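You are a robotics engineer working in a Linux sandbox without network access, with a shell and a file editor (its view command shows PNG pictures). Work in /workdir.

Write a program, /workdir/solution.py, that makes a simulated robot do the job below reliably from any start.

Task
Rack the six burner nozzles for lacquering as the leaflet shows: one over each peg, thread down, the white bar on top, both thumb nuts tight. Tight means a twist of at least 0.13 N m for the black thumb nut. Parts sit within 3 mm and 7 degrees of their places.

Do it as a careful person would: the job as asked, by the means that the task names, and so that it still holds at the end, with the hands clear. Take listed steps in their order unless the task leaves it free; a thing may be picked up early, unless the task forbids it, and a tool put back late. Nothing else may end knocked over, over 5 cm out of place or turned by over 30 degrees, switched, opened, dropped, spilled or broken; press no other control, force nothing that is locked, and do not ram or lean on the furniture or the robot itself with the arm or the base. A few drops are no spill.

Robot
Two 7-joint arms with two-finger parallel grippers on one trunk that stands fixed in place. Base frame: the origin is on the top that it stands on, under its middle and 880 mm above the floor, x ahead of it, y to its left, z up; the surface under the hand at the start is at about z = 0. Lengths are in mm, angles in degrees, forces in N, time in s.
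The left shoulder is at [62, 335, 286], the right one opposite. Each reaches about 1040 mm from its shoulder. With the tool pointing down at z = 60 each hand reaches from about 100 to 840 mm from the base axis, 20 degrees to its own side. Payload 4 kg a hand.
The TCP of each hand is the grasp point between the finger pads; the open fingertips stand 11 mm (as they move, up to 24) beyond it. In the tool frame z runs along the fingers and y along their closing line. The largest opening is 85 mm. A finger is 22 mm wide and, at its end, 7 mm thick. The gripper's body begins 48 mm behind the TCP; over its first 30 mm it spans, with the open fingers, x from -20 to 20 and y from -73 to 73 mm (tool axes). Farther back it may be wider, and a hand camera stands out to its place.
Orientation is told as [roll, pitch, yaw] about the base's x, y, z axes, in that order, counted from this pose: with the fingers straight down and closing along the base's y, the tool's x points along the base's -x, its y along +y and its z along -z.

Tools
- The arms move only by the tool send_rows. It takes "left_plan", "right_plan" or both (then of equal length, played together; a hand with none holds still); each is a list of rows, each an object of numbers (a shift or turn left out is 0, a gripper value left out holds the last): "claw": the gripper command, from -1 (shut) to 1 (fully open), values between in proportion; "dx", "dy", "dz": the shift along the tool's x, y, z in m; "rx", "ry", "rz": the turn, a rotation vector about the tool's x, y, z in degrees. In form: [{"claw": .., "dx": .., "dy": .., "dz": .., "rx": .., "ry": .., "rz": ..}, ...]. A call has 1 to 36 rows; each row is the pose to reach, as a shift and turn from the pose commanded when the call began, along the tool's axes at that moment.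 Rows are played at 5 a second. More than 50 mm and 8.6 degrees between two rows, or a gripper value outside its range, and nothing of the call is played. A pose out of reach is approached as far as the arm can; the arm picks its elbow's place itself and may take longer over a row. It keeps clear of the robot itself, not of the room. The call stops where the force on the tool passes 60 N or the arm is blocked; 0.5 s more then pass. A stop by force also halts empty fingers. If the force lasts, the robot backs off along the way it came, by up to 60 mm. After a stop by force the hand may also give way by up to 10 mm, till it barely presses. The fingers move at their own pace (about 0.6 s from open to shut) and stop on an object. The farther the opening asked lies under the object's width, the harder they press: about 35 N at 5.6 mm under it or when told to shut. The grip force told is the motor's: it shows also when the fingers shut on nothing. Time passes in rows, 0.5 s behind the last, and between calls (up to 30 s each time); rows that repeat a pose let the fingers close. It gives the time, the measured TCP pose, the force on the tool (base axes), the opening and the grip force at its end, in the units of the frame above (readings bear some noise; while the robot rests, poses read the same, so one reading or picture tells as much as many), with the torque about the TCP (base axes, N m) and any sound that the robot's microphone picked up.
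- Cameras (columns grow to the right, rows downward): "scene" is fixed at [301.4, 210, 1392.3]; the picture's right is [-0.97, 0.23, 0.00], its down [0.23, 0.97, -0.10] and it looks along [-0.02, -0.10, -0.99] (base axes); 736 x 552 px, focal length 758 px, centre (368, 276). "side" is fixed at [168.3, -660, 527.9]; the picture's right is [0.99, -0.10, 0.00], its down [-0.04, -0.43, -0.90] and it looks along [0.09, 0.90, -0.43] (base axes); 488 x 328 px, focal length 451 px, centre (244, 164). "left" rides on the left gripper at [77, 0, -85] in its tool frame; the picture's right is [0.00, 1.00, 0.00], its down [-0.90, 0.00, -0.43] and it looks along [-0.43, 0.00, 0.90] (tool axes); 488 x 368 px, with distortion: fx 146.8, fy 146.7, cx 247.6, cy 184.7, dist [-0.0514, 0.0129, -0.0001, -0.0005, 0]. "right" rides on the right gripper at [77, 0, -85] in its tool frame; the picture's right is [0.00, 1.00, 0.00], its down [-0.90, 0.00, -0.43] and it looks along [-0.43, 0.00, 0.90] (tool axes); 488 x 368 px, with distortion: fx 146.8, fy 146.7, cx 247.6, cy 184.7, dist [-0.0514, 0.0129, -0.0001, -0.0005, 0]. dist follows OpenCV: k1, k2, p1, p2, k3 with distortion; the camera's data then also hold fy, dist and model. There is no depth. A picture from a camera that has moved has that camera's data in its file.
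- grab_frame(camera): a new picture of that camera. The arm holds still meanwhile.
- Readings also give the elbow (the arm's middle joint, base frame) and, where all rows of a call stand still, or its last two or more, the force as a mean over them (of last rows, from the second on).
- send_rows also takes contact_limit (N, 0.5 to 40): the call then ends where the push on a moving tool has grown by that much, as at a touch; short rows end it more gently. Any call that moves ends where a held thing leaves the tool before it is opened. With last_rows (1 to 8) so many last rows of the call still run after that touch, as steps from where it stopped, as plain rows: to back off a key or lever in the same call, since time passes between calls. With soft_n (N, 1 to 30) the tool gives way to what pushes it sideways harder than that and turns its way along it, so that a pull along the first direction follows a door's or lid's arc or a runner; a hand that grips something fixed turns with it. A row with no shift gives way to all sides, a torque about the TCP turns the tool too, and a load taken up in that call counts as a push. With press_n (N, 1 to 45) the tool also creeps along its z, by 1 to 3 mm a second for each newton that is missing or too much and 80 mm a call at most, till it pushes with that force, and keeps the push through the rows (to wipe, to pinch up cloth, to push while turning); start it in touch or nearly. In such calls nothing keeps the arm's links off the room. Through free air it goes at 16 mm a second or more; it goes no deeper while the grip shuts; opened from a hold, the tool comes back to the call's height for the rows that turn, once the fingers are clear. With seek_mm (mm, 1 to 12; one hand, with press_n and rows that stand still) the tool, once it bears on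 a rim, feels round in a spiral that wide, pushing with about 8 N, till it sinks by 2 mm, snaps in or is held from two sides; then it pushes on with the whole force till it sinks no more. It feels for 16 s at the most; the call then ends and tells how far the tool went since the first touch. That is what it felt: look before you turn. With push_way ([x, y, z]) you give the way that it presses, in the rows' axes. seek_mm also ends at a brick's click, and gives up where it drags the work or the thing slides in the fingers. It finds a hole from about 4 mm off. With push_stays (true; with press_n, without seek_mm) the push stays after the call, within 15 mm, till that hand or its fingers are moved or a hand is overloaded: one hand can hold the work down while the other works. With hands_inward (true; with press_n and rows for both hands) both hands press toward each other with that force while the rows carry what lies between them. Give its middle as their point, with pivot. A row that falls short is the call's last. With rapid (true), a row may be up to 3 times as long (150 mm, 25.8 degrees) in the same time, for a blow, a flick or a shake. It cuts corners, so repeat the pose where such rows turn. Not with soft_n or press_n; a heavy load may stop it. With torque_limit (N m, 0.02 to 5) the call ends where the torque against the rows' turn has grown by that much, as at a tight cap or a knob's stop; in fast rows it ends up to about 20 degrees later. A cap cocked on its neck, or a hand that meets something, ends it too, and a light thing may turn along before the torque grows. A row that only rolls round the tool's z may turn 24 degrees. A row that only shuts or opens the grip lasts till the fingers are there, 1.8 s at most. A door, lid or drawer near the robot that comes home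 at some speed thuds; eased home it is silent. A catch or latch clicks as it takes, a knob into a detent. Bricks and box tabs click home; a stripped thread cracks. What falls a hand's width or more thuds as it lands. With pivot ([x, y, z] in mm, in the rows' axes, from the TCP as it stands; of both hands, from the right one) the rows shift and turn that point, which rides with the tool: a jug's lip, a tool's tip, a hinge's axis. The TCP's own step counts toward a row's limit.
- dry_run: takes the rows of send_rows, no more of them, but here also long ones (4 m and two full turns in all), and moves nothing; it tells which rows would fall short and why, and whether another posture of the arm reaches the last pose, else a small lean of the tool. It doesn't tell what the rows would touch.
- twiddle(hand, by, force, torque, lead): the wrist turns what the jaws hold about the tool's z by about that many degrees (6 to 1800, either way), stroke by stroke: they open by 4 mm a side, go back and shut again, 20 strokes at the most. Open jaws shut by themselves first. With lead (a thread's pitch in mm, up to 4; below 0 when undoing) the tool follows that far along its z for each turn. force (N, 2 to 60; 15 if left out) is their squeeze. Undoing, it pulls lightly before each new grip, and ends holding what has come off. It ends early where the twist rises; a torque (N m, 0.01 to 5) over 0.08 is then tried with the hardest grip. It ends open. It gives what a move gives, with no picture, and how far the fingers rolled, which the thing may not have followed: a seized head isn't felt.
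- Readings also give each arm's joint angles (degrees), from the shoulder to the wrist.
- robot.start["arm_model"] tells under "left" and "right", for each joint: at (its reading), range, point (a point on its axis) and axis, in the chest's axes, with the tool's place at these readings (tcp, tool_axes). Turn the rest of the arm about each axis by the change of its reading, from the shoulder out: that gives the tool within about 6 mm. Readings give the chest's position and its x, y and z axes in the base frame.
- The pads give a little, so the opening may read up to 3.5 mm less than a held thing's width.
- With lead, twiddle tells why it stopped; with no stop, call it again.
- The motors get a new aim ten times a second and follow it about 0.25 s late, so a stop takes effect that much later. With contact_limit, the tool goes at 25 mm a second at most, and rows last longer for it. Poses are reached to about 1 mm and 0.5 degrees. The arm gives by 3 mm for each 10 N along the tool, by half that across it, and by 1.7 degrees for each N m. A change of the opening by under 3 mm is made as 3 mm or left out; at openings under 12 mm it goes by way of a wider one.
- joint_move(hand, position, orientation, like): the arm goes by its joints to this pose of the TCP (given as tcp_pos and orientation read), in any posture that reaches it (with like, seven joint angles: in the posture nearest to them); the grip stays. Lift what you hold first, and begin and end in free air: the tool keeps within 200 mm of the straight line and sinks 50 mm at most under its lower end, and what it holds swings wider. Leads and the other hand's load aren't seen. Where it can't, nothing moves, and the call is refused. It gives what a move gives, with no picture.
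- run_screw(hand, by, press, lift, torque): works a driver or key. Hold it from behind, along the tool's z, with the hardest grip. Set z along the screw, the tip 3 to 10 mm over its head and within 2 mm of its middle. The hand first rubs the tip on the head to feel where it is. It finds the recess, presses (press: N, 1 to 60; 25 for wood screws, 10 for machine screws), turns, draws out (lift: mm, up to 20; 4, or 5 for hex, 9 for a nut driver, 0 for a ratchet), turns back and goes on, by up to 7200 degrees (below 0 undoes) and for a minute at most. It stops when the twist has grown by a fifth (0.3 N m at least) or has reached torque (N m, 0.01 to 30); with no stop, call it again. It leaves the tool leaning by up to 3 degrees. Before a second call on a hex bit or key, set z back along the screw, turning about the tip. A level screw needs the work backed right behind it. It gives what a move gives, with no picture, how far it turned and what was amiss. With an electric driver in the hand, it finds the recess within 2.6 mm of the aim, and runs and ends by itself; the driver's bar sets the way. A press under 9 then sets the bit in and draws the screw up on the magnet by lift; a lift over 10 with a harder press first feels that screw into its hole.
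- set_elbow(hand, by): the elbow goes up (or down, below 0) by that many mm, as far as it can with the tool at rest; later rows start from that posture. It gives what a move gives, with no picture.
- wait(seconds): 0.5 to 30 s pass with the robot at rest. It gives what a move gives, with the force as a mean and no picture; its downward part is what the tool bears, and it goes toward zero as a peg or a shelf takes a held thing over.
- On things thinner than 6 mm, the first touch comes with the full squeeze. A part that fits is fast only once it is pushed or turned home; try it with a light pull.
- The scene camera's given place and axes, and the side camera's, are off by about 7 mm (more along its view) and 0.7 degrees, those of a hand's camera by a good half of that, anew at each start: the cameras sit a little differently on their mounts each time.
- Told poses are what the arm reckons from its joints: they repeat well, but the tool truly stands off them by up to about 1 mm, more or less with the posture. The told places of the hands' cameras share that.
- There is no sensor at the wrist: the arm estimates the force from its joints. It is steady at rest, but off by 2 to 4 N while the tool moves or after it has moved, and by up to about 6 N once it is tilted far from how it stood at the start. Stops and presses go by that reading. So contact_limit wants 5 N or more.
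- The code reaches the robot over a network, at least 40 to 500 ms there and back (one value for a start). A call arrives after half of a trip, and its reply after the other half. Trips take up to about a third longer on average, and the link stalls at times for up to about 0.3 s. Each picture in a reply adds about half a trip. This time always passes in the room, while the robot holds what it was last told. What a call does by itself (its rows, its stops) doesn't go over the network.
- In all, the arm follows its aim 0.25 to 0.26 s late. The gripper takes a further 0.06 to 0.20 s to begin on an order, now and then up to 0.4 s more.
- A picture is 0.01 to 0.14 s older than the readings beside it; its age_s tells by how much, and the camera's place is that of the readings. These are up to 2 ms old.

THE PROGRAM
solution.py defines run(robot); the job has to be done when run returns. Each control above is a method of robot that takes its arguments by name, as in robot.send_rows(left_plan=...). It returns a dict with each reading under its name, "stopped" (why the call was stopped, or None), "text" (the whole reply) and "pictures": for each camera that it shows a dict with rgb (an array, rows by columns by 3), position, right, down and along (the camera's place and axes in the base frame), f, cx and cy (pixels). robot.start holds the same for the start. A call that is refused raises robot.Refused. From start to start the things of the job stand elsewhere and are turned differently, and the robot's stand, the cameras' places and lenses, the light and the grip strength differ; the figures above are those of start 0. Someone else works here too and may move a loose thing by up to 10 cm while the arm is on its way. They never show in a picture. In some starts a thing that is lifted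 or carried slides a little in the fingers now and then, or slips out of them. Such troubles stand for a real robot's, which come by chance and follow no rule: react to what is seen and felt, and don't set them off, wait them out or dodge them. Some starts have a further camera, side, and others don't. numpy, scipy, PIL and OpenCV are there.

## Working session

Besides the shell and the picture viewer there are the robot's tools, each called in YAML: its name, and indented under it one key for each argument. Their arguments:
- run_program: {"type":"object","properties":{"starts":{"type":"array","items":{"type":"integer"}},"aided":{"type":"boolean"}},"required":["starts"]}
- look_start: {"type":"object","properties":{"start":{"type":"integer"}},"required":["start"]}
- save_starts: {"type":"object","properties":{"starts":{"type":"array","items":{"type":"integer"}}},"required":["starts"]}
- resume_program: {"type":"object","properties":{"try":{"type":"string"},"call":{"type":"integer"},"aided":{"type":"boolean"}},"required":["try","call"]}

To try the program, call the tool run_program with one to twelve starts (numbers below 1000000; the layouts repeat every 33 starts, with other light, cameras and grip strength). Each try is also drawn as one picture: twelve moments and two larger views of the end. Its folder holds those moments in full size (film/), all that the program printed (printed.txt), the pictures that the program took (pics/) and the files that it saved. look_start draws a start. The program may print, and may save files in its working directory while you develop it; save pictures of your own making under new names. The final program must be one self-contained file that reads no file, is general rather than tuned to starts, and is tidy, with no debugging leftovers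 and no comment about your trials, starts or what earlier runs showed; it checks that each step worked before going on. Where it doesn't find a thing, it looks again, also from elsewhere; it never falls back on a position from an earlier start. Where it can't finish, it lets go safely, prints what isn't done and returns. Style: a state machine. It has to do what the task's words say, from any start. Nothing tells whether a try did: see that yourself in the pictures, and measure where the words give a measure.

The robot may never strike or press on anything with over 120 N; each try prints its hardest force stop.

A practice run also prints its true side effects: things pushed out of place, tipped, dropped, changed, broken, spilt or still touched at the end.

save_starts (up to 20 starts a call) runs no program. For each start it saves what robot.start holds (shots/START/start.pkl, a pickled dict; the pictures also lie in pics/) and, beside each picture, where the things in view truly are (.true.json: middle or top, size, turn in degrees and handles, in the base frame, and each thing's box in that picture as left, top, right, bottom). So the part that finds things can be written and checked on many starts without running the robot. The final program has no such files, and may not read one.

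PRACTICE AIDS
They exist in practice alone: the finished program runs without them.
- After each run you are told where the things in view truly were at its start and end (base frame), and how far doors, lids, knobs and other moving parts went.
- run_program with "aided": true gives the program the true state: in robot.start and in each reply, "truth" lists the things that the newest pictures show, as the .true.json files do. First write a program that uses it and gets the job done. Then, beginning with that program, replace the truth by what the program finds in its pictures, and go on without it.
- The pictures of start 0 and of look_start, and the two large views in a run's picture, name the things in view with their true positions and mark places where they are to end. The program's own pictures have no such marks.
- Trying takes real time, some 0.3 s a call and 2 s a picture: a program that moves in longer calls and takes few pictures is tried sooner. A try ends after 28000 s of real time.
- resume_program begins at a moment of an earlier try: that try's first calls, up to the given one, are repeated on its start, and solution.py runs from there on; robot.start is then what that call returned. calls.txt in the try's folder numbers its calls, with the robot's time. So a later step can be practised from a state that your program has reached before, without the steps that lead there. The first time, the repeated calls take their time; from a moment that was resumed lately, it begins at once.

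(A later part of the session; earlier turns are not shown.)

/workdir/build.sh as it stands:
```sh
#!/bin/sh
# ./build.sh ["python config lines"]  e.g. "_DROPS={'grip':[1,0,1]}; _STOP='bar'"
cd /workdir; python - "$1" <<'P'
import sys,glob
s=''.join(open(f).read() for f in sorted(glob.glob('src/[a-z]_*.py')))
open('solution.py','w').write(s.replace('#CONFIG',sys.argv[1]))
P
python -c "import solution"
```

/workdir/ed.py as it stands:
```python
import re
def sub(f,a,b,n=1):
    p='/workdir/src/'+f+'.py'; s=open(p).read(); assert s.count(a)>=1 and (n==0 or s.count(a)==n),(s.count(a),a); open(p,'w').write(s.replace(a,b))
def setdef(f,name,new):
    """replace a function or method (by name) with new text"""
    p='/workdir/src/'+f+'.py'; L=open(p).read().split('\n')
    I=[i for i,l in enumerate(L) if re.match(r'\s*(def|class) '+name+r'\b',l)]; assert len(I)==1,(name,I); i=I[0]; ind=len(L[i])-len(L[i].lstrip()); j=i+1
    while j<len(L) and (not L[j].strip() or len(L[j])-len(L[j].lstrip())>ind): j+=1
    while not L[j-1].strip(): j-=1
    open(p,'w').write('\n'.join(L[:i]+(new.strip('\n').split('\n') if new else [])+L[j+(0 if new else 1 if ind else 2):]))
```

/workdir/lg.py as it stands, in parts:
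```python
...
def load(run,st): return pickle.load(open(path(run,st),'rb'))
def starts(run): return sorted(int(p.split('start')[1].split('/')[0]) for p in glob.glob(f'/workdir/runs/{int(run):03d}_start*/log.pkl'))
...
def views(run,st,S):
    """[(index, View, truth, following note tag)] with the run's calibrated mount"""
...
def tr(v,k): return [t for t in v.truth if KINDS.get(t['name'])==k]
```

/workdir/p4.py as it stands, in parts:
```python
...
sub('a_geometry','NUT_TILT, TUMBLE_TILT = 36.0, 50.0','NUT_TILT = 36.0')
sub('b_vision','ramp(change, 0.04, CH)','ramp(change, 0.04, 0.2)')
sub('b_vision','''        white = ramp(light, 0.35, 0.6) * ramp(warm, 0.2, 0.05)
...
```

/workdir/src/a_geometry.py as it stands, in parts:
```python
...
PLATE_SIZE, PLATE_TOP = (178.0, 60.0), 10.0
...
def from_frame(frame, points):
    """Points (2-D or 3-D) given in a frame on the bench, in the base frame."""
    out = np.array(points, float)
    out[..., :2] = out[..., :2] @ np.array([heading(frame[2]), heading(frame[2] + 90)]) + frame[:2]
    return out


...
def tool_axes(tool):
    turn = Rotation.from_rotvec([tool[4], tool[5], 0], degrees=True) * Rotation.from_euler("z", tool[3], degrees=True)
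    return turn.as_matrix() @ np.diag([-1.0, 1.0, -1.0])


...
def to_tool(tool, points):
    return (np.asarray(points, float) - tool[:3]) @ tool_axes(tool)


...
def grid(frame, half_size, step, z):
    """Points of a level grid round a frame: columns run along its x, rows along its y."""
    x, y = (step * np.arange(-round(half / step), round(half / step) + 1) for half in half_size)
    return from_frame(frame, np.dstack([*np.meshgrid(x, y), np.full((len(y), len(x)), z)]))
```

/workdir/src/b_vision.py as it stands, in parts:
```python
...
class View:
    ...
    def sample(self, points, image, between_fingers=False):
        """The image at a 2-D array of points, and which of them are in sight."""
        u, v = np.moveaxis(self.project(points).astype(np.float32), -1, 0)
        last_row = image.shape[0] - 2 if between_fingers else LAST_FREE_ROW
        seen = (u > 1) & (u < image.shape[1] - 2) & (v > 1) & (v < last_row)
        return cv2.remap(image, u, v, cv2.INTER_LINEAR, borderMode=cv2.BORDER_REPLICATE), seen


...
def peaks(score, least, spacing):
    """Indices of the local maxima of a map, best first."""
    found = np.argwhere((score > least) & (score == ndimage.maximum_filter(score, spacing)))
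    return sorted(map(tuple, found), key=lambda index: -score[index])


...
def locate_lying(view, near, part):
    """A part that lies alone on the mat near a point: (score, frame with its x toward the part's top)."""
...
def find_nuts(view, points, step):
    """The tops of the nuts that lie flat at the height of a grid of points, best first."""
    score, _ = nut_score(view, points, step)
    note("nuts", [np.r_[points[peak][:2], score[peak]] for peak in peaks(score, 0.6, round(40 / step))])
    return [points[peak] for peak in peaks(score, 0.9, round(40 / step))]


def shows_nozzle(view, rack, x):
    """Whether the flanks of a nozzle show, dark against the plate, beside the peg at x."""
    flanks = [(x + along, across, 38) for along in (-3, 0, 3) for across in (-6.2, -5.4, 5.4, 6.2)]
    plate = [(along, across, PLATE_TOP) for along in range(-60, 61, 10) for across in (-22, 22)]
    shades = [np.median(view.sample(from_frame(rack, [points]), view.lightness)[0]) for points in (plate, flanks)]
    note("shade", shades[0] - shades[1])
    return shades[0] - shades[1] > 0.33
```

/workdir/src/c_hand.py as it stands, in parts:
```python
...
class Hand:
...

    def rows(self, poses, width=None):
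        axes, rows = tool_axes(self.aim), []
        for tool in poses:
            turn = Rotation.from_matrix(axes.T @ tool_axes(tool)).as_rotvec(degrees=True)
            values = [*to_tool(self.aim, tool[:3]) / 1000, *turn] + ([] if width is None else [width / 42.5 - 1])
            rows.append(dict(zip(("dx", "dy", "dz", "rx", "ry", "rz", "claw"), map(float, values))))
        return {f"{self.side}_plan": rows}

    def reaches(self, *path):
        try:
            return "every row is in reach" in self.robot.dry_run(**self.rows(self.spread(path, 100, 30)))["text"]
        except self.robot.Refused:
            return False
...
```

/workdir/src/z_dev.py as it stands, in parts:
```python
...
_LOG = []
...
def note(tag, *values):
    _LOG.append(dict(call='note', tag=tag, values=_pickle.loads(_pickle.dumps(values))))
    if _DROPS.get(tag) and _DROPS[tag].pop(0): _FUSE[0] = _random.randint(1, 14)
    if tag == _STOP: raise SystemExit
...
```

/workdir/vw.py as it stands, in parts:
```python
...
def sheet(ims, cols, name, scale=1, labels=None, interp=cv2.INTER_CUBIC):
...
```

```bash
cd /workdir && python lg.py 26 all "nuts,stray,inspect,low,probe,set down,setback,DROP,nut hover,nut grip,clearing" | cut -c1-170 | awk '/^==/{n=0} {if(n++<48) print}'
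```

```text
== 20
83 63s nuts ([351.2 174.6 1.93] [442.2 174.6 1.88] [441.7 113.6 0.75])
88 66s nut hover [0.14 -0.67 0] 1.18 -90
93 70s nut grip 22.1 [0.21 -0.34 14.9] [-0.15 -0.09 14.6] 0.88
95 71s DROP
97 72s setback the held thing left the tool (injected)
108 79s nuts ([442.7 175.1 1.96] [324.7 152.1 1.42] [442.7 114.1 0.75])
113 82s nut hover [-1.47 -1.24 0] 1.03 -90
117 86s probe 22.1
124 91s nut grip 22.1 [-0.08 -0.45 14.8] [-0.77 0.21 14.3] 0.77
126 93s DROP
128 94s setback the held thing left the tool (injected)
139 101s nuts ([431.2 139.6 1.9] [324.7 151.1 1.29] [442.2 114.1 0.77])
144 105s nut hover [-0.55 0.23 0] 0.7 -45
148 108s probe 13.2
214 112s clearing [116.7 45.6 -30] 6.1 2.5 [-280 -100]
224 132s low grip 9.1 [-0.25 -0.43 0.1 0.3 -0.05 0.22]
226 133s low width 22.1
233 147s set down [-0.11 -0.06 0.3 0.3 -0.05 0.22] [1.3 1.5 -0.3] 22.1
240 154s inspect 0.6 1.65 [1 -5 50]
265 160s nut hover [-0.09 -0.53 0] 0.66 -60
269 164s probe 13.7
279 176s low grip -0.73 [-0.3 0.12 -0.1 -0.07 0.19 -0.11]
281 178s low width 21.6
286 189s set down [-0.12 0.5 1.59 0.03 -0.04 0.14] [1.9 -0.5 0.5] 21.6
294 197s inspect 0.63 0.33 [14 -10 -66]
304 207s low grip -0.4 [-0.19 -0.19 0 0.2 0.01 0.1]
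306 208s low width 22.4
313 217s set down [-0.29 0.11 0.2 0.2 0.12 -0.19] [-0.5 1.2 1.2] 22.4
320 221s inspect 0.69 0.52 [2 -4 -58]
330 231s low grip 0.2 [-0.09 -0.19 -0.7 0.2 -0.1 -0]
332 232s low width 22.7
339 241s set down [-0.09 0.31 -0.1 -0.1 0.19 0.12] [-0.3 -0.4 2.1] 22.7
346 244s inspect 0.73 0.58 [-1 0 -50]
356 255s low grip -0.6 [-0.29 -0.29 0 -0.1 0.14 -0.01]
358 256s low width 16
365 266s set down [0.21 0.01 0.3 0.2 0.05 0.09] [0.1 -0.2 0.8] 16
372 274s inspect 0.67 -0.07 [7 -4 -82]
382 284s low grip 0 [-0.29 -0.19 -0.7 0.1 0 0]
384 285s low width 22.4
391 295s set down [-0.49 0.11 0 0.2 0.04 -0.14] [0.3 1.2 -0.2] 22.4
398 299s inspect 0.68 0.19 [-2 -3 -2]
405 308s low grip -0.83 [0.2 0.41 -0.3 0 -0.05 -0.08]
407 309s low width 22.1
412 320s set down [-0.47 0.02 1.29 0.24 0.15 0.15] [2.2 0.1 1.3] 22.1
419 328s inspect 0.55 2.11 [12 -11 -62]
444 334s nut hover [0.03 -0.36 0] 0.81 -60
448 338s probe 22.1
== 23
84 63s nuts ([329.9 208.5 2.12] [420.5 217.4 1.88] [425.7 157.1 0.73] [304.3 122.9 0.7])
89 66s nut hover [-0.01 -0.41 0] 1.55 -85
94 70s nut grip 22 [-0.09 -0.08 14.6] [-0.57 -0.33 14.3] 1.19
98 74s DROP
100 75s setback the held thing left the tool (injected)
111 82s nuts ([420.5 216.9 2.06] [303.8 122.9 0.97] [426.2 157.2 0.71])
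116 84s nut hover [-1.13 -0.08 0] 1.01 -85
120 88s probe 22
127 94s nut grip 22 [0.71 0.44 14.6] [0.81 0.04 14.7] 1.11
131 97s DROP
133 98s setback the held thing left the tool (injected)
144 105s nuts ([357.6 161.7 1.77] [426.2 157.2 0.68] [304.3 122.9 0.67])
149 109s nut hover [-0.58 -0.24 0] 1.81 -145
153 113s probe 21.6
160 118s nut grip 21.6 [-0.22 -0.45 14.8] [-0.78 -0.32 14.4] 1.67
164 122s DROP
166 123s setback the held thing left the tool (injected)
177 130s nuts ([316.2 124 0.95] [426.2 157.2 0.7])
182 133s nut hover [4.5 -4.4 0] 0.31 -85
183 133s setback a nut is no longer where it was seen
193 139s nuts ([316.2 124 0.92] [426.2 157.2 0.69])
198 142s nut hover [4.5 -3.6 0] 0.56 -85
199 142s setback a nut is no longer where it was seen
209 148s nuts ([316.2 124 0.81] [426.3 156.7 0.69])
213 150s nuts ([333.4 168.6 1] [328.1 125.5 0.87] [360.1 236.7 0.65])
218 153s nut hover [-3.5 -3.5 0] 0.12 -100
219 153s setback a nut is no longer where it was seen
229 159s nuts ([316.7 124 0.98] [426 160.2 0.66])
234 162s nut hover [3.5 -3.5 0] 0.5 -85
235 162s setback a nut is no longer where it was seen
== 25
84 62s nuts ([374.7 136.8 2.08] [465.1 125.8 1.93] [457.8 65.2 0.83] [347.1 165.3 0.72])
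89 65s nut hover [0.54 -1.65 0] 1.05 -95
94 69s nut grip 22.1 [-0.4 0.25 15.2] [-1.42 0.48 14.4] 0.8
98 73s DROP
100 74s setback the held thing left the tool (injected)
111 80s nuts ([465.1 125.8 1.92] [458.2 64.7 0.87] [350.1 165 0.77])
116 83s nut hover [3.5 3.5 0] 0.01 -95
117 83s setback a nut is no longer where it was seen
127 90s nuts ([378.1 123.4 2.25] [458.3 71.2 0.83] [347.1 165.3 0.72])
132 94s nut hover [0.21 -1.07 0] 1.07 -95
136 97s probe 22.1
143 102s nut grip 22.1 [0.16 -0.19 14.6] [-0.77 0.2 13.9] 0.83
147 105s DROP
149 106s setback the held thing left the tool (injected)
160 113s nuts ([319.6 92.4 0.93] [458.8 70.7 0.83] [348.6 165.1 0.78])
165 116s nut hover [-3.5 -3.5 0] 0.46 -95
166 116s setback a nut is no longer where it was seen
176 122s nuts ([319.6 92.4 1] [458.3 71.2 0.83] [347.6 165.2 0.75])
181 124s nut hover [-4 -3 0] 0.5 -95
182 124s setback a nut is no longer where it was seen
192 131s nuts ([319.7 92.9 0.95] [457.9 66.7 0.87] [347.1 165.3 0.77])
197 135s nut hover [-4 -3 0] 0.28 -95
198 135s setback a nut is no longer where it was seen
208 140s nuts ([319.6 92.4 0.93] [457.8 65.7 0.84] [347.1 165.3 0.73])
213 143s nut hover [-3.5 -3.5 0] 0.43 -95
214 143s setback a nut is no longer where it was seen
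== 27
83 83s nuts ([334.3 237.9 1.95] [425.3 238.4 1.82] [424.8 186.9 0.73])
88 88s nut hover [-0.61 -0.54 0] 1.02 -90
93 93s nut grip 22.1 [-0.06 -0.38 14.8] [-0.46 -0.14 14.5] 0.83
97 99s DROP
99 100s setback the held thing left the tool (injected)
110 109s nuts ([424.8 238.4 1.79] [425.3 177.9 0.75])
115 114s nut hover [-0.89 -0.51 0] 0.89 -90
119 119s probe 22.1
126 126s nut grip 22.1 [0.28 0.05 14.9] [-0.26 -0.14 14.5] 0.81
130 132s DROP
132 133s setback the held thing left the tool (injected)
143 142s nuts ([424.8 177.9 0.74])
147 145s nuts ([333.8 197.4 0.97] [291.3 158.9 0.79])
152 149s nut hover [-3.5 -3.5 0] 0.19 -105
153 149s setback a nut is no longer where it was seen
163 160s nuts ([425.3 177.4 0.76] [316.8 154.4 0.65])
167 162s nuts ([333.8 197.4 0.97] [291.3 158.9 0.71])
172 166s nut hover [-4 -3 0] 0.21 -105
173 166s setback a nut is no longer where it was seen
183 176s nuts ([424.8 177.4 0.77] [318.3 154.4 0.68])
187 179s nuts ([333.8 175.4 0.95] [333.8 196.9 0.93] [291.3 158.9 0.81])
192 184s nut hover [-3.1 0.46 0] 0.4 -90
193 184s setback a nut is no longer where it was seen
203 194s nuts ([424.3 184.9 0.72])
207 196s nuts ([333.8 197.4 0.94] [291.3 158.9 0.75])
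212 201s nut hover [-4 -3 0] 0.18 -105
213 201s setback a nut is no longer where it was seen
223 211s nuts ([425.3 177.9 0.76])
227 213s nuts ([333.8 197.9 0.98] [333.8 175.4 0.89] [291.3 158.9 0.84])
232 218s nut hover [-3.4 -2.97 0] 0.19 -105
233 218s setback a nut is no longer where it was seen
== 30
84 69s nuts ([330.5 239.1 2.29] [420.7 245.5 2.23] [423 208.5 0.94] [425 185.1 0.76])
89 73s nut hover [-0.29 -0.71 0] 1.53 -85
94 78s nut grip 22 [-0.6 -0.12 15.2] [-1.15 0.17 14.8] 1.26
98 82s DROP
100 84s setback the held thing left the tool (injected)
111 92s nuts ([420.3 245.4 2.17] [423 208.5 0.97] [424.5 185.1 0.76])
116 95s nut hover [-0.48 -0.87 0] 0.95 -85
120 99s probe 22
127 106s nut grip 22 [1.09 -0.73 14.5] [0.62 -0.06 14.2] 0.89
131 111s DROP
133 112s setback the held thing left the tool (injected)
144 120s nuts ([422.9 209 0.92] [424.5 185.1 0.76] [299.8 263 0.65])
149 123s nut hover [3 -4 0] 0.1 -70
150 123s setback a nut is no longer where it was seen
160 131s nuts ([425.1 184.6 0.77])
164 133s nuts ([331.9 199.6 1.06] [312.7 264.1 0.88] [353.6 267.7 0.86] [399.9 162.8 0.64])
169 137s nut hover [-3.1 -4.2 0] 0.11 -100
170 137s setback a nut is no longer where it was seen
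180 145s nuts ([423 208.5 0.93] [424.5 185.6 0.78] [472.6 220.9 0.64] [300.3 263 0.62])
185 148s nut hover [3 -4 0] 0.11 -70
186 148s setback a nut is no longer where it was seen
196 156s nuts ([422.5 208.5 0.89] [425 185.1 0.75] [299.8 263 0.65])
200 158s nuts ([332 198.6 0.96] [313.2 264.2 0.86])
205 162s nut hover [-3.9 -3.3 0] 0.09 -100
206 162s setback a nut is no longer where it was seen
216 170s nuts ([423 208.5 0.87] [424.5 185.1 0.74])
220 172s nuts ([332 198.6 1.07] [312.2 264.1 0.82] [356.5 268 0.81] [399.9 162.8 0.61])
225 176s nut hover [-3.3 -3.5 0] 0.13 -100
226 176s setback a nut is no longer where it was seen
```

```bash
cd /workdir && cat > s1.py <<'E'
import lg,numpy as np,glob
for run in (17,18,19,20,21,24,25,26):
    for st in lg.starts(run):
        L=lg.load(run,st); tru=None; T=[];F=[]
        for e in L:
            if e['call']=='grab_frame': tru=e.get('truth')
            if e.get('tag')=='nuts' and tru:
                nuts=[t for t in tru if t['name']=='black thumb nut']
                try:
                  for c in e['values'][0]:
                    d=[(np.linalg.norm(np.array(t['centre'][:2])-c[:2]),t['tilt'],t['centre'][2]) for t in nuts]
                    if d and min(d)[0]<8: T.append((round(c[2],2),int(min(d)[1])))
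                    else: F.append(c[2])
                except Exception as ex: pass
        if T or F: print(run,st,sorted(T)[:3],'F',np.round(max(F),2) if F else None)
E
python s1.py; python lg.py 26 20 "" 440 700 | cut -c1-150 | head -70
```

```text
18 9 [(np.float64(25.0), 0), (np.float64(25.0), 0), (np.float64(25.0), 0)] F 25.0
18 12 [(np.float64(25.0), 0), (np.float64(25.0), 0), (np.float64(25.0), 0)] F 25.0
18 14 [(np.float64(25.0), 0), (np.float64(25.0), 0), (np.float64(25.0), 0)] F 25.0
18 17 [(np.float64(25.0), 0), (np.float64(25.0), 0), (np.float64(25.0), 0)] F 25.0
18 18 [(np.float64(25.0), 0), (np.float64(25.0), 0), (np.float64(25.0), 0)] F 25.0
21 12 [(np.float64(2.08), 0), (np.float64(2.1), 0), (np.float64(2.12), 0)] F 0.88
21 16 [(np.float64(1.8), 0), (np.float64(1.81), 0), (np.float64(1.88), 0)] F 0.6
21 22 [(np.float64(2.0), 0), (np.float64(2.07), 0), (np.float64(2.07), 0)] F 0.87
21 24 [(np.float64(2.1), 0), (np.float64(2.2), 0), (np.float64(2.31), 0)] F 0.9
21 26 [(np.float64(1.94), 0), (np.float64(1.95), 0), (np.float64(1.96), 0)] F 0.67
24 1 [(np.float64(1.81), 0), (np.float64(2.03), 0), (np.float64(2.18), 0)] F 1.44
24 2 [(np.float64(2.07), 0), (np.float64(2.09), 0), (np.float64(2.15), 0)] F 1.35
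24 4 [(np.float64(1.95), 0), (np.float64(2.01), 0), (np.float64(2.03), 0)] F 1.46
24 5 [(np.float64(1.64), 0), (np.float64(1.69), 0), (np.float64(1.81), 0)] F 1.53
24 6 [(np.float64(1.98), 0), (np.float64(2.1), 0), (np.float64(2.15), 0)] F 1.66
24 10 [(np.float64(1.99), 0), (np.float64(2.02), 0), (np.float64(2.22), 0)] F 1.53
25 8 [(np.float64(2.0), 0), (np.float64(2.0), 0), (np.float64(2.0), 0)] F 1.17
25 13 [(np.float64(1.76), 0), (np.float64(1.79), 0), (np.float64(1.8), 0)] F 0.78
25 14 [(np.float64(1.64), 0), (np.float64(1.68), 0), (np.float64(1.74), 0)] F 0.64
26 20 [(np.float64(1.11), 180), (np.float64(1.29), 180), (np.float64(1.42), 180)] F 0.78
26 23 [(np.float64(1.77), 0), (np.float64(1.88), 0), (np.float64(2.06), 0)] F 1.0
26 25 [(np.float64(1.92), 0), (np.float64(1.93), 0), (np.float64(2.08), 0)] F 1.0
26 27 [(np.float64(1.79), 0), (np.float64(1.82), 0), (np.float64(1.95), 0)] F 0.98
26 30 [(np.float64(2.23), 0), (np.float64(2.29), 0)] F 1.07
== 20
443   pic nut[190.1 126.9 -39.2] y178 t180
444 334s nut hover [0.03 -0.36 0] 0.81 -60
448 338s probe 22.1
454   pic nut[190.2 126.7 -11.3] y178 t180 nut[-4.8 7.7 -20.3] y-11 t0
455 344s nut grip 22.1 [-0.15 0.09 15.1] [-0.55 -0.09 14.8] 0.68
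461 350s DROP
463 351s setback the nut left the fingers
469   pic nut[77.9 104.3 -107.9] y178 t180 nut[14.9 24.3 -103.9] y-62 t58
470 357s rack [249.1 123.2 -92.1] 1 -0.26
473   pic nut[-27.3 77.3 -87.8] y178 t180 nut[-90.3 -2.7 -83.8] y-62 t58
474 359s nuts ([324.7 151.1 1.11] [442.2 113.6 0.78])
478   pic nut[-0.6 8.1 -48] y178 t180 nut[-63.6 -71.9 -44] y-62 t58
479 363s nut hover [-0.36 -0.81 0] 0.95 -90
483 366s probe 13.7
551 369s clearing [116.7 45.6 -30] 6.1 2.5 [-280 -100]
552 369s grips 29.3 -240 [-1.73 -1] 38
553 369s grips 33 75 [1.29 4.8] 32
554 369s grips 37.8 -15 [0.52 1.93] 32
559   STOP stopped in row 6 (right hand): the force on the tool changed by as muc [322.4 151.7 31.9]
561 391s low grip 8.9 [-0.08 0.18 0.2 0.1 -0.2 0.1]
563 392s low width 22.1
569   STOP stopped in row 10 (right hand): the force on the tool changed by as mu [114.5 45.9 24.3]
570 404s set down [-0.19 0.31 0.3 0.1 -0.2 0.1] [0.2 0.1 1] 22.1
583 406s setback a fallen nut couldn't be stood up
589 415s rack [248.9 123.3 -92.1] 1 -0.25
593 417s nuts ([441.2 114.1 0.74])
597 419s nuts ([350.2 134.6 1.03] [412.7 201.6 0.78] [444.2 201.6 0.64] [451.2 140.1 0.63])
602 423s nut hover [-4.2 -4.3 0] 0.06 -105
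603 423s setback a nut is no longer where it was seen
609 427s rack [248.3 123 -92] 0.99 -0.39
613 428s nuts ([441.2 114.6 0.76])
617 430s nuts ([350.2 134.1 1.02] [450.7 140.1 0.69])
622 433s nut hover [-4 -3 0] 0.09 -105
623 433s setback a nut is no longer where it was seen
629 437s rack [248.4 123 -92.1] 1 -0.3
633 440s nuts ([441.2 114.1 0.74])
637 442s nuts ([349.7 134.6 1.05])
642 445s nut hover [-2 -4.5 0] 0.2 -90
643 445s setback a nut is no longer where it was seen
```

```bash
cd /workdir && python - <<'E'
import lg
L=lg.load(26,20)
for i in list(range(563,584))+list(range(241,264)):
    e=L[i]
    if e['call']=='dry_run': print(i,len(e['kw']['right_plan']),e['text'][:230].replace('\n','|'))
    elif 'right_tcp_pos' in e: print(i,e['call'],e['right_tcp_pos'],e['right_orientation'],e['right_joint angles'])
E
```

```text
564 send_rows [322.1, 152.1, 110.7] [0.1, 0.2, 90.1] [83.3, 47.7, 40.6, 81.4, -32.5, 63.1, -127.0]
565 4 every row is in reach
566 send_rows [114.8, 45.8, 110.3] [0.0, 0.1, 90.1] [113.3, 30.7, 44.4, 116.5, -30.4, 44.9, -140.5]
567 send_rows [114.8, 46.0, 84.2] [0.1, 0.1, 90.0] [110.8, 33.6, 41.3, 117.9, -34.0, 40.9, -137.5]
568 send_rows [114.5, 45.7, 35.2] [0.1, 0.2, 90.0] [106.1, 39.2, 34.9, 119.7, -40.8, 33.6, -131.9]
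569 send_rows [114.5, 45.9, 24.3] [0.1, 0.2, 90.1] [104.9, 40.5, 33.2, 119.9, -42.4, 31.9, -130.5]
571 send_rows [114.5, 45.9, 24.2] [0.1, 0.2, 90.1] [104.9, 40.5, 33.2, 119.9, -42.4, 31.9, -130.5]
572 send_rows [114.6, 46.2, 80.3] [0.1, 0.1, 90.0] [110.3, 34.0, 40.7, 118.1, -34.4, 40.3, -137.2]
573 8 right hand would fall short: row 6, 7, 8 (row 6: the arm would meet the robot's body; short by 3.0 mm and 114.0 degrees; another posture of the arm reaches the last pose)
574 9 right hand would fall short: row 6, 7, 8, 9 (row 6: the arm would meet the robot's body; short by 0.0 mm and 126.0 degrees; another posture of the arm reaches the last pose)
575 9 right hand would fall short: row 7, 8, 9 (row 7: the arm would meet the robot's body; short by 0.0 mm and 109.0 degrees; another posture of the arm reaches the last pose)
576 10 right hand would fall short: row 7, 8, 9, 10 (row 7: the arm would meet the robot's body; short by 3.0 mm and 114.0 degrees; another posture of the arm reaches the last pose)
577 13 right hand would fall short: row 9, 10, 11, 12, 13 (row 9: joint 7 at its end (1 is at the shoulder); short by 0.0 mm and 80.0 degrees; another posture of the arm reaches the last pose)
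578 9 right hand would fall short: row 7, 8, 9 (row 7: the arm would meet the robot's body; short by 2.0 mm and 107.0 degrees; another posture of the arm reaches the last pose)
579 10 right hand would fall short: row 7, 8, 9, 10 (row 7: the arm would meet the robot's body; short by 0.0 mm and 117.0 degrees; another posture of the arm reaches the last pose)
580 10 right hand would fall short: row 8, 9, 10 (row 8: the arm would meet the robot's body; short by 0.0 mm and 103.0 degrees; another posture of the arm reaches the last pose)
581 11 right hand would fall short: row 8, 9, 10, 11 (row 8: the arm would meet the robot's body; short by 2.0 mm and 107.0 degrees; another posture of the arm reaches the last pose)
582 14 right hand would fall short: row 10, 11, 12, 13, 14 (row 10: joint 6, 7 at its end (1 is at the shoulder); short by 1.0 mm and 72.0 degrees; another posture of the arm reaches the last pose)
241 4 right hand would fall short: row 3, 4 (row 3: joint 4 at its end (1 is at the shoulder); short by 17.0 mm and 15.0 degrees; no clear posture reaches the last pose from here; it does with the tool turned by [0.0, 12.0, 9.0] degrees
242 5 right hand would fall short: row 3, 4, 5 (row 3: joint 4 at its end (1 is at the shoulder); short by 1.0 mm and 17.0 degrees; no clear posture reaches the last pose from here; it does with the tool turned by [0.0, 12.0, 9.0] degre
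243 5 right hand would fall short: row 4, 5 (row 4: joint 4 at its end (1 is at the shoulder); short by 0.0 mm and 14.0 degrees; no clear posture reaches the last pose from here; it does with the tool turned by [0.0, 12.0, 9.0] degrees 
244 6 right hand would fall short: row 4, 5, 6 (row 4: joint 4 at its end (1 is at the shoulder); short by 17.0 mm and 15.0 degrees; no clear posture reaches the last pose from here; it does with the tool turned by [0.0, 12.0, 9.0] degr
245 9 right hand would fall short: row 7, 8, 9 (row 7: joint 4 at its end (1 is at the shoulder); short by 8.0 mm and 0.0 degrees; no clear posture reaches the last pose from here; it does with the tool turned by [0.0, 12.0, 9.0] degree
246 4 right hand would fall short: row 3, 4 (row 3: joint 4 at its end (1 is at the shoulder); short by 14.0 mm and 15.0 degrees; no clear posture reaches the last pose from here; it does with the tool turned by [-12.0, -6.0, -6.0] degr
247 5 right hand would fall short: row 3, 4, 5 (row 3: joint 4 at its end (1 is at the shoulder); short by 0.0 mm and 27.0 degrees; no clear posture reaches the last pose from here; it does with the tool turned by [-12.0, -6.0, -6.0] de
248 5 right hand would fall short: row 4, 5 (row 4: joint 4 at its end (1 is at the shoulder); short by 1.0 mm and 14.0 degrees; no clear posture reaches the last pose from here; it does with the tool turned by [-12.0, -6.0, -6.0] degre
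249 6 right hand would fall short: row 4, 5, 6 (row 4: joint 4 at its end (1 is at the shoulder); short by 14.0 mm and 15.0 degrees; no clear posture reaches the last pose from here; it does with the tool turned by [-12.0, -6.0, -6.0] d
250 9 right hand would fall short: row 7, 8, 9 (row 7: joint 4 at its end (1 is at the shoulder); short by 55.0 mm and 0.0 degrees; no clear posture reaches the last pose from here; it does with the tool turned by [-12.0, -6.0, -6.0] de
251 3 right hand would fall short: row 2, 3 (row 2: joint 4 at its end (1 is at the shoulder); short by 4.0 mm and 3.0 degrees; no clear posture reaches the last pose from here; it does with the tool turned by [-3.0, 12.0, 9.0] degrees 
252 4 right hand would fall short: row 3, 4 (row 3: joint 4 at its end (1 is at the shoulder); short by 50.0 mm and 0.0 degrees; no clear posture reaches the last pose from here; it does with the tool turned by [-3.0, 12.0, 9.0] degrees
253 4 right hand would fall short: row 3, 4 (row 3: joint 4 at its end (1 is at the shoulder); short by 0.0 mm and 3.0 degrees; no clear posture reaches the last pose from here; it does with the tool turned by [-3.0, 12.0, 9.0] degrees 
254 5 right hand would fall short: row 3, 4, 5 (row 3: joint 4 at its end (1 is at the shoulder); short by 4.0 mm and 3.0 degrees; no clear posture reaches the last pose from here; it does with the tool turned by [-3.0, 12.0, 9.0] degre
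255 8 right hand would fall short: row 7, 8 (row 7: joint 4 at its end (1 is at the shoulder); short by 18.0 mm and 0.0 degrees; no clear posture reaches the last pose from here; it does with the tool turned by [-3.0, 12.0, 9.0] degrees
256 5 right hand would fall short: row 4, 5 (row 4: joint 4 at its end (1 is at the shoulder); short by 6.0 mm and 8.0 degrees; no clear posture reaches the last pose from here; it does with the tool turned by [-13.0, -2.0, -6.0] degree
257 6 right hand would fall short: row 4, 5, 6 (row 4: joint 4 at its end (1 is at the shoulder); short by 3.0 mm and 24.0 degrees; no clear posture reaches the last pose from here; it does with the tool turned by [-13.0, -2.0, -6.0] de
258 6 right hand would fall short: row 5, 6 (row 5: joint 4 at its end (1 is at the shoulder); short by 2.0 mm and 5.0 degrees; no clear posture reaches the last pose from here; it does with the tool turned by [-13.0, -2.0, -6.0] degree
259 7 right hand would fall short: row 5, 6, 7 (row 5: joint 4 at its end (1 is at the shoulder); short by 6.0 mm and 8.0 degrees; no clear posture reaches the last pose from here; it does with the tool turned by [-13.0, -2.0, -6.0] deg
260 10 right hand would fall short: row 8, 9, 10 (row 8: joint 4 at its end (1 is at the shoulder); short by 60.0 mm and 0.0 degrees; no clear posture reaches the last pose from here; it does with the tool turned by [-13.0, -2.0, -6.0] d
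261 3 every row is in reach
262 send_rows [120.5, 37.6, 105.1] [0.0, 35.9, -60.1] [16.1, 39.2, -52.9, 139.2, 19.5, -3.7, 43.3]
263 send_rows [120.1, 36.5, 55.9] [-0.1, 36.1, -60.0] [24.7, 46.1, -40.6, 141.0, 21.1, -14.8, 47.2]
```

```bash
cd /workdir && python - <<'E'
import lg,numpy as np,collections
C=collections.Counter()
for run in (21,22,24,25,26):
    for st in lg.starts(run):
        for i,e in enumerate(lg.load(run,st)):
            if e['call'] in('dry_run','send_rows') and 'right_plan' in e['kw']:
                r=np.array([[q.get(k,0) for k in('rx','ry','rz')] for q in e['kw']['right_plan']])
                if len(r)>1 and np.linalg.norm(np.diff(r,axis=0),axis=1).max()>100:
                    ok='every row' in e['text'] if e['call']=='dry_run' else e['stopped']
                    C[e['call'],str(ok)[:20]]+=1
                    if e['call']=='dry_run' and not ok and C[e['call'],str(ok)]<25: print(run,st,i,np.argmax(np.linalg.norm(np.diff(r,axis=0),axis=1))+2,len(r),e['text'][28:130])
print(C)
E
```

```text
21 24 400 8 9  row 8, 9 (row 8: the arm would meet the other arm; short by 0.0 mm and 155.0 degrees; another posture
21 24 401 10 11  row 10, 11 (row 10: the arm would meet the other arm; short by 0.0 mm and 155.0 degrees; another post
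21 24 402 10 11  row 10, 11 (row 10: the arm would meet the other arm; short by 0.0 mm and 155.0 degrees; another post
21 24 403 11 12  row 11, 12 (row 11: the arm would meet the other arm; short by 0.0 mm and 155.0 degrees; another post
21 24 519 8 9  row 8, 9 (row 8: the arm would meet the other arm; short by 0.0 mm and 155.0 degrees; another posture
21 24 520 10 11  row 10, 11 (row 10: the arm would meet the other arm; short by 0.0 mm and 155.0 degrees; another post
21 24 521 10 11  row 10, 11 (row 10: the arm would meet the other arm; short by 0.0 mm and 155.0 degrees; another post
21 24 522 11 12  row 11, 12 (row 11: the arm would meet the other arm; short by 0.0 mm and 155.0 degrees; another post
21 24 592 8 9  row 8, 9 (row 8: the arm would meet the other arm; short by 0.0 mm and 155.0 degrees; another posture
21 24 593 10 11  row 10, 11 (row 10: the arm would meet the other arm; short by 0.0 mm and 155.0 degrees; another post
21 24 594 10 11  row 10, 11 (row 10: the arm would meet the other arm; short by 0.0 mm and 155.0 degrees; another post
21 24 595 11 12  row 11, 12 (row 11: the arm would meet the other arm; short by 0.0 mm and 155.0 degrees; another post
22 0 343 13 14  row 3, 4, 5, 6, 7, 8, 9, 10, 11, 12, 13, 14 (row 3: joint 4 at its end (1 is at the shoulder); short 
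22 0 344 14 15  row 4, 5, 6, 7, 8, 9, 10, 11, 12, 13, 14, 15 (row 4: joint 4 at its end (1 is at the shoulder); short
22 0 345 14 15  row 4, 5, 6, 7, 8, 9, 10, 11, 12, 13, 14, 15 (row 4: joint 4 at its end (1 is at the shoulder); short
22 0 346 15 16  row 5, 6, 7, 8, 9, 10, 11, 12, 13, 14, 15, 16 (row 5: joint 4 at its end (1 is at the shoulder); shor
22 0 347 17 18  row 7, 8, 9, 10, 11, 12, 13, 14, 15, 16, 17, 18 (row 7: joint 4 at its end (1 is at the shoulder); sh
22 0 457 7 8  row 7, 8 (row 7: the arm would meet the robot's body; short by 3.0 mm and 93.0 degrees; another postu
22 0 458 7 9  row 7, 8, 9 (row 7: the arm would meet the robot's body; short by 0.0 mm and 115.0 degrees; another p
22 0 459 8 9  row 8, 9 (row 8: the arm would meet the robot's body; short by 0.0 mm and 92.0 degrees; another postu
22 0 460 8 10  row 8, 9, 10 (row 8: the arm would meet the robot's body; short by 3.0 mm and 93.0 degrees; another p
22 0 461 10 14  row 10, 11, 12, 13, 14 (row 10: joint 6, 7 at its end (1 is at the shoulder); short by 1.0 mm and 61.
22 0 486 11 12  row 3, 11, 12 (row 3: the arm would meet the robot's body; short by 12.0 mm and 0.0 degrees; no clear
22 0 487 12 13  row 4, 12, 13 (row 4: the arm would meet the robot's body; short by 12.0 mm and 0.0 degrees; no clear
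Counter({('dry_run', 'False'): 362, ('dry_run', 'True'): 23, ('send_rows', 'None'): 7})
```

```bash
cd /workdir && ./build.sh && cat > s2.py <<'E'
import lg,numpy as np,solution as S,vw,pickle
out=[];ims=[];lab=[]
for run in (21,22):
    for st in lg.starts(run):
        V=[v for v in lg.views(run,st,S) if v.tag=='rack']
        rows=[]
        for v in V:
            rack=v.note[0]
            bar=[t for t in lg.tr(v,'bar') if t['centre'][2]>40]
            for x in S.PEGS:
                p=S.from_frame(rack,[x,0])
                occ=any(np.linalg.norm(np.array(t['centre'][:2])-p)<4 for t in lg.tr(v,'nz'))
                S._LOG.clear(); S.shows_nozzle(v,rack,x); sh=S._LOG[-1]['values'][0]
                rows.append((2 if bar else int(occ),sh,x))
        rows=np.array(rows)
        print(run,st,*['%d:[%.2f %.2f]'%(k,rows[rows[:,0]==k,1].min(),rows[rows[:,0]==k,1].max()) for k in (0,1,2) if (rows[:,0]==k).any()], np.round(rows[:6,1],2))
        v=V[min(3,len(V)-1)]; ims.append(v.sample(S.grid(v.note[0],(95,34),0.3,40),v.rgb)[0]); lab.append(f'{run}_{st}')
vw.sheet(ims,2,'rk',1,lab)
E
python s2.py
```

```text
21 9 0:[-0.10 0.26] 1:[0.63 1.19] [-0.1   0.1  -0.04 -0.05 -0.02 -0.01]
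21 12 0:[-0.06 0.30] 1:[0.49 0.89] 2:[-0.08 1.19] [-0.06  0.15 -0.01 -0.03 -0.01  0.03]
21 16 0:[-0.06 0.21] 1:[0.44 0.81] 2:[-0.10 0.90] [-0.03  0.16 -0.04 -0.04 -0.03 -0.01]
21 21 0:[-0.07 0.26] 1:[0.56 0.86] [-0.07  0.11 -0.07 -0.06 -0.02  0.01]
21 22 0:[-0.06 0.21] 1:[0.62 1.12] 2:[-0.07 1.07] [-0.06  0.08 -0.02 -0.01  0.02  0.07]
21 24 0:[-0.04 0.17] 1:[0.54 0.91] 2:[-0.07 1.00] [-0.01  0.16 -0.04 -0.03  0.    0.04]
21 26 0:[-0.06 0.16] 1:[0.55 0.82] 2:[-0.06 0.92] [-0.03  0.13 -0.02 -0.01  0.02  0.08]
21 28 0:[-0.10 0.23] 1:[0.50 0.96] [-0.05  0.14 -0.06 -0.02  0.01  0.05]
22 0 0:[-0.04 0.24] 1:[0.63 0.81] [-0.    0.22  0.01 -0.03 -0.04 -0.02]
22 3 0:[-0.09 0.23] 1:[0.60 0.81] [-0.09  0.09 -0.07 -0.05 -0.01  0.03]
22 7 0:[-0.13 0.26] 1:[0.54 1.10] [-0.13  0.01 -0.03 -0.05 -0.02  0.05]
22 11 0:[-0.08 0.16] 1:[0.39 0.95] [-0.08 -0.03  0.06 -0.05 -0.02  0.03]
```

View /workdir/v/rk.png

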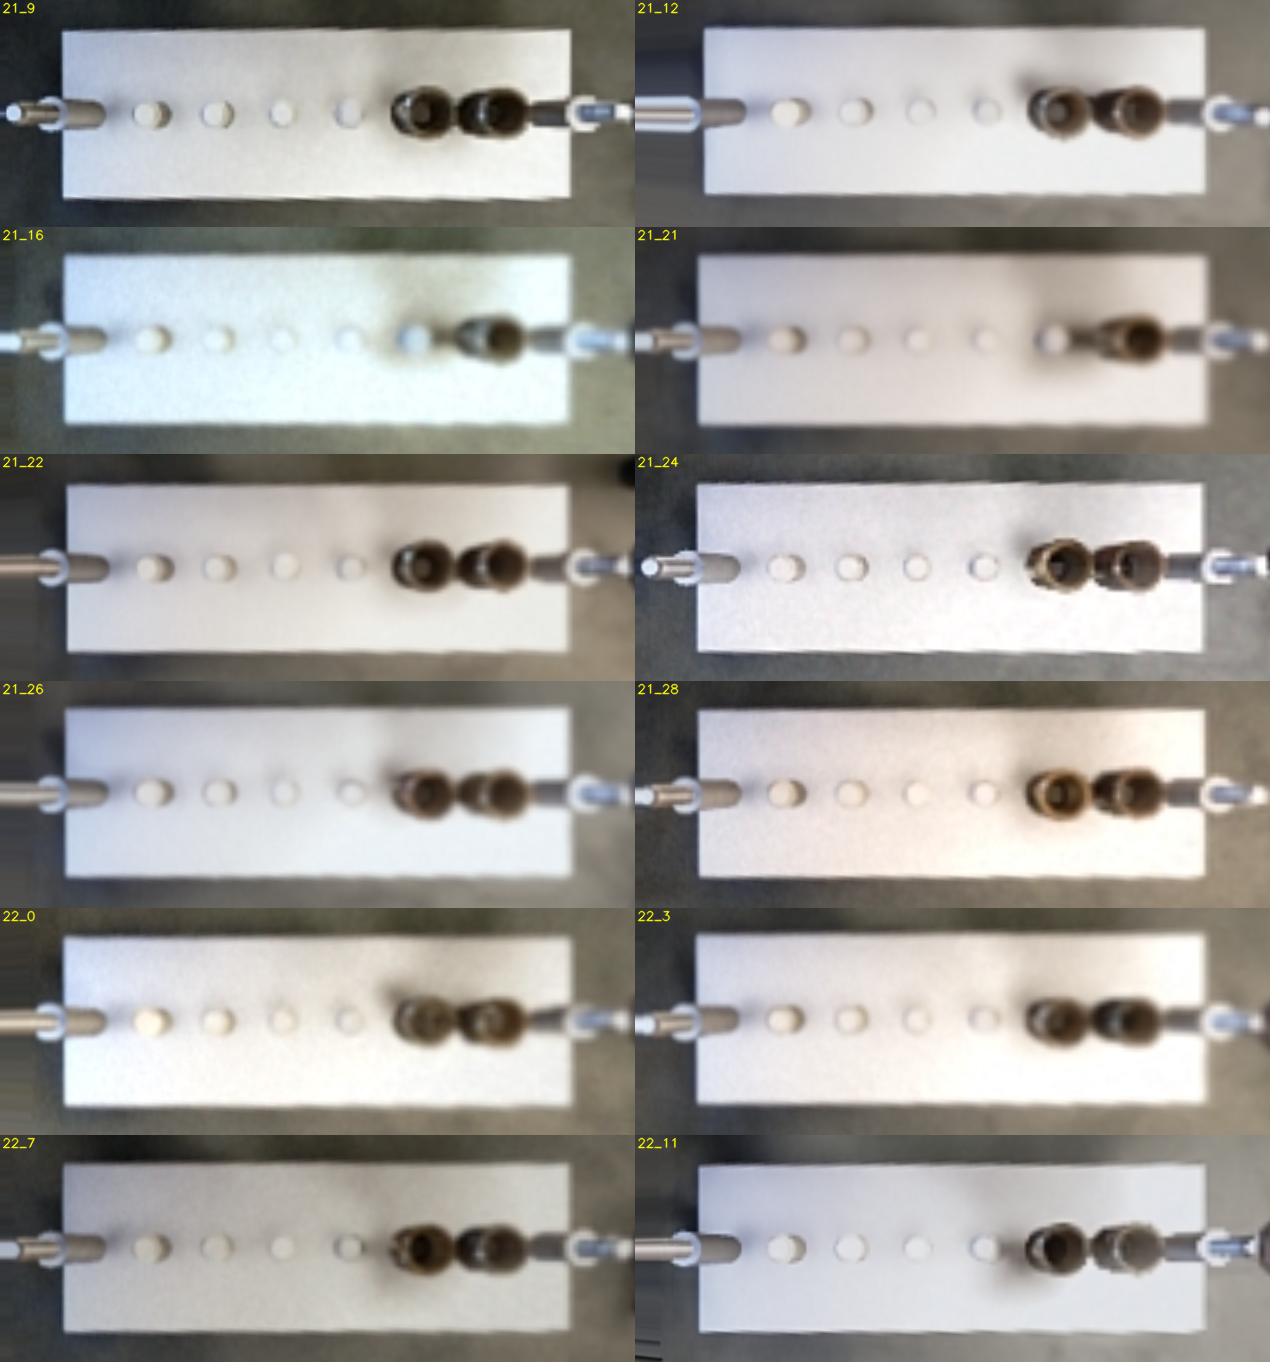

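```bash
cd /workdir && cat > s2.py <<'E'
import lg,numpy as np,solution as S,vw,pickle
R=[]
for run in (18,21,22,25):
    for st in lg.starts(run):
        V=[v for v in lg.views(run,st,S) if v.tag=='rack']
        for v in V:
            rack=v.note[0]
            if v.note[1]<0.6: continue
            bar=[t for t in lg.tr(v,'bar') if t['centre'][2]>46 and t['tilt']<3]
            nuts=[t for t in lg.tr(v,'nut') if t['centre'][2]>40]
            if nuts: continue
            for x in S.PEGS:
                p=S.from_frame(rack,[x,0])
                occ=any(np.linalg.norm(np.array(t['centre'][:2])-p)<4 for t in lg.tr(v,'nz'))
                plate=[(a,c,10) for a in range(-60,61,10) for c in (-22,22)]
                fl=[(x+a,c,38) for a in (-3,0,3) for c in (-6.2,-5.4,5.4,6.2)]
                top=[(x+a,c,28) for a in (-2,0,2) for c in (-2,0,2)]
                r=[]
                for im in (v.lightness,np.ascontiguousarray(v.log[...,2])):
                    m=lambda P: np.median(v.sample(S.from_frame(rack,[P]),im)[0])
                    r+=[m(plate)-m(fl),m(plate)-m(top)]
                R.append((2 if bar else int(occ),*r,run,st,x))
R=np.array(R)
for k in (0,1,2):
    r=R[R[:,0]==k]; print(k,len(r),r[:,1:5].min(0),r[:,1:5].max(0),r[r[:,4].argmin(),5:],r[r[:,4].argmax(),5:])
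E
python s2.py
```

```text
0 659 [-0.15 -0.17 -0.15 -0.16] [0.3  0.26 0.34 0.24] [ 21.   9. -11.] [22.  3. 33.]
1 469 [0.39 0.37 0.54 0.44] [1.19 2.35 1.42 2.57] [22. 11. 33.] [22. 11. 33.]
2 258 [-0.13 -0.14 -0.11 -0.11] [1.27 1.91 1.68 2.08] [18.  9. 11.] [21. 12. 33.]
```

```bash
cd /workdir && cat > p6.py <<'E'
from ed import *
setdef('b_vision','shows_nozzle','''
def shows_nozzle(view, rack, x):
    """Whether a brown nozzle, rather than a pale peg or the white bar, shows against the plate at x."""
    peg = [(x + along, across, 35) for along in (-2, 0, 2) for across in range(-6, 7)]
    plate = [(along, across, PLATE_TOP) for along in range(-60, 61, 10) for across in (-22, 22)]
    blue = [np.median(view.sample(from_frame(rack, [points]), view.log)[0][..., 2]) for points in (plate, peg)]
    note("shade", blue[0] - blue[1])
    return blue[0] - blue[1] > 0.36
''')
sub('b_vision','peaks(score, 0.9, round(40 / step))','peaks(score, 1.25, round(40 / step))')
setdef('c_hand','rows','''
    def rows(self, poses, width=None):
        axes, rows, last = tool_axes(self.aim), [], np.zeros(3)
        for tool in poses:
            turn = Rotation.from_matrix(axes.T @ tool_axes(tool)).as_rotvec(degrees=True)
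            if np.linalg.norm(turn - last) > 180:
                turn *= 1 - 360 / np.linalg.norm(turn)
            values = [*to_tool(self.aim, tool[:3]) / 1000, *turn] + ([] if width is None else [width / 42.5 - 1])
            rows.append(dict(zip(("dx", "dy", "dz", "rx", "ry", "rz", "claw"), map(float, values))))
            last = turn
        return {f"{self.side}_plan": rows}
''')
E
python p6.py && ./build.sh && cat > s3.py <<'E'
import lg,numpy as np,solution as S,vw,pickle
R=[]
for run in (18,21,22,25):
    for st in lg.starts(run):
        V=[v for v in lg.views(run,st,S) if v.tag=='rack']
        for v in V:
            rack=v.note[0]
            if v.note[1]<0.6: continue
            bar=[t for t in lg.tr(v,'bar') if 52>t['centre'][2]>46 and t['tilt']<3]
            for x in S.PEGS:
                p=S.from_frame(rack,[x,0])
                occ=any(np.linalg.norm(np.array(t['centre'][:2])-p)<4 for t in lg.tr(v,'nz'))
                S._LOG.clear(); S.shows_nozzle(v,rack,x); sh=S._LOG[-1]['values'][0]
                R.append((2 if bar else int(occ),sh,run,st,x))
R=np.array(R)
for k in (0,1,2):
    r=R[R[:,0]==k]; print(k,len(r),np.sort(r[:,1])[:5],np.sort(r[:,1])[-5:])
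E
python s3.py; cat r3.py
```

```text
0 659 [-0.09 -0.08 -0.08 -0.08 -0.07] [0.26 0.27 0.27 0.28 0.35]
1 517 [-0.1  -0.09 -0.05 -0.05 -0.04] [2.01 2.03 2.03 2.11 2.28]
2 714 [-0.11 -0.11 -0.11 -0.11 -0.11] [0.08 0.09 0.1  0.12 0.13]
import lg, solution as S, numpy as np, cv2, vw
ims=[];lab=[]
for st,idx in ((0,(453,483,589,670)),(3,(663,)),(7,(418,458,871,1027,1052,1074)),(11,(362,392,530,552))):
    V=lg.views(22,st,S); L=lg.load(22,st)
    for i in idx:
        v=[v for v in V if v.i==i-1][0]
        cl=[e['values'][0] for e in L[:i] if e.get('tag')=='clearing'][-1]; f=L[i+1]['values'][2]+cl
        im,_=v.sample(S.grid(f,(27,22),0.25,8),v.rgb.astype(np.float32)); ims.append(255*(im/255)**0.7); lab.append('%d %.2f'%(st,v.note[0]))
vw.sheet(ims,5,'a',1,lab)
```

```bash
cd /workdir && cat >> s3.py <<'E'
r=R[(R[:,0]==1)&(R[:,1]<0.6)]; print(r[::6]); print(np.sort(R[(R[:,0]==1)&(R[:,1]>0.2),1])[:6]); print(R[(R[:,0]==0)&(R[:,1]>0.27)])
E
python s3.py | tail -16; cat > r3.py <<'E'
import lg, solution as S, numpy as np, cv2, vw
ims=[];lab=[]
for st,idx in ((0,(453,483,589,670)),(3,(663,)),(7,(418,458,871,1027,1052,1074)),(11,(362,392,530,552))):
    V=lg.views(22,st,S); L=lg.load(22,st)
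    for i in idx:
        v=[v for v in V if v.i==i-1][0]
        cl=[e['values'][0] for e in L[:i] if e.get('tag')=='clearing'][-1]
        sc,f=S.locate_lying(v,cl,S.NOZZLE); e=S._LOG[-1]['values'][0]
        im,_=v.sample(S.grid(f,(27,18),0.25,8),v.rgb.astype(np.float32)); ims.append(255*(im/255)**0.7); lab.append('%d s%.2f e%.2f'%(st,sc,abs(e)))
vw.sheet(ims,5,'a',1,lab)
E
python r3.py
```

```text
0 659 [-0.09 -0.08 -0.08 -0.08 -0.07] [0.26 0.27 0.27 0.28 0.35]
1 517 [-0.1  -0.09 -0.05 -0.05 -0.04] [2.01 2.03 2.03 2.11 2.28]
2 714 [-0.11 -0.11 -0.11 -0.11 -0.11] [0.08 0.09 0.1  0.12 0.13]
[[ 1.   -0.09 18.    9.   11.  ]
 [ 1.    0.06 21.   12.   11.  ]
 [ 1.   -0.05 21.   24.   11.  ]]
[0.52 0.67 0.7  0.71 0.71 0.72]
[[ 0.    0.35 21.    9.   33.  ]
 [ 0.    0.28 22.    7.   33.  ]]
```

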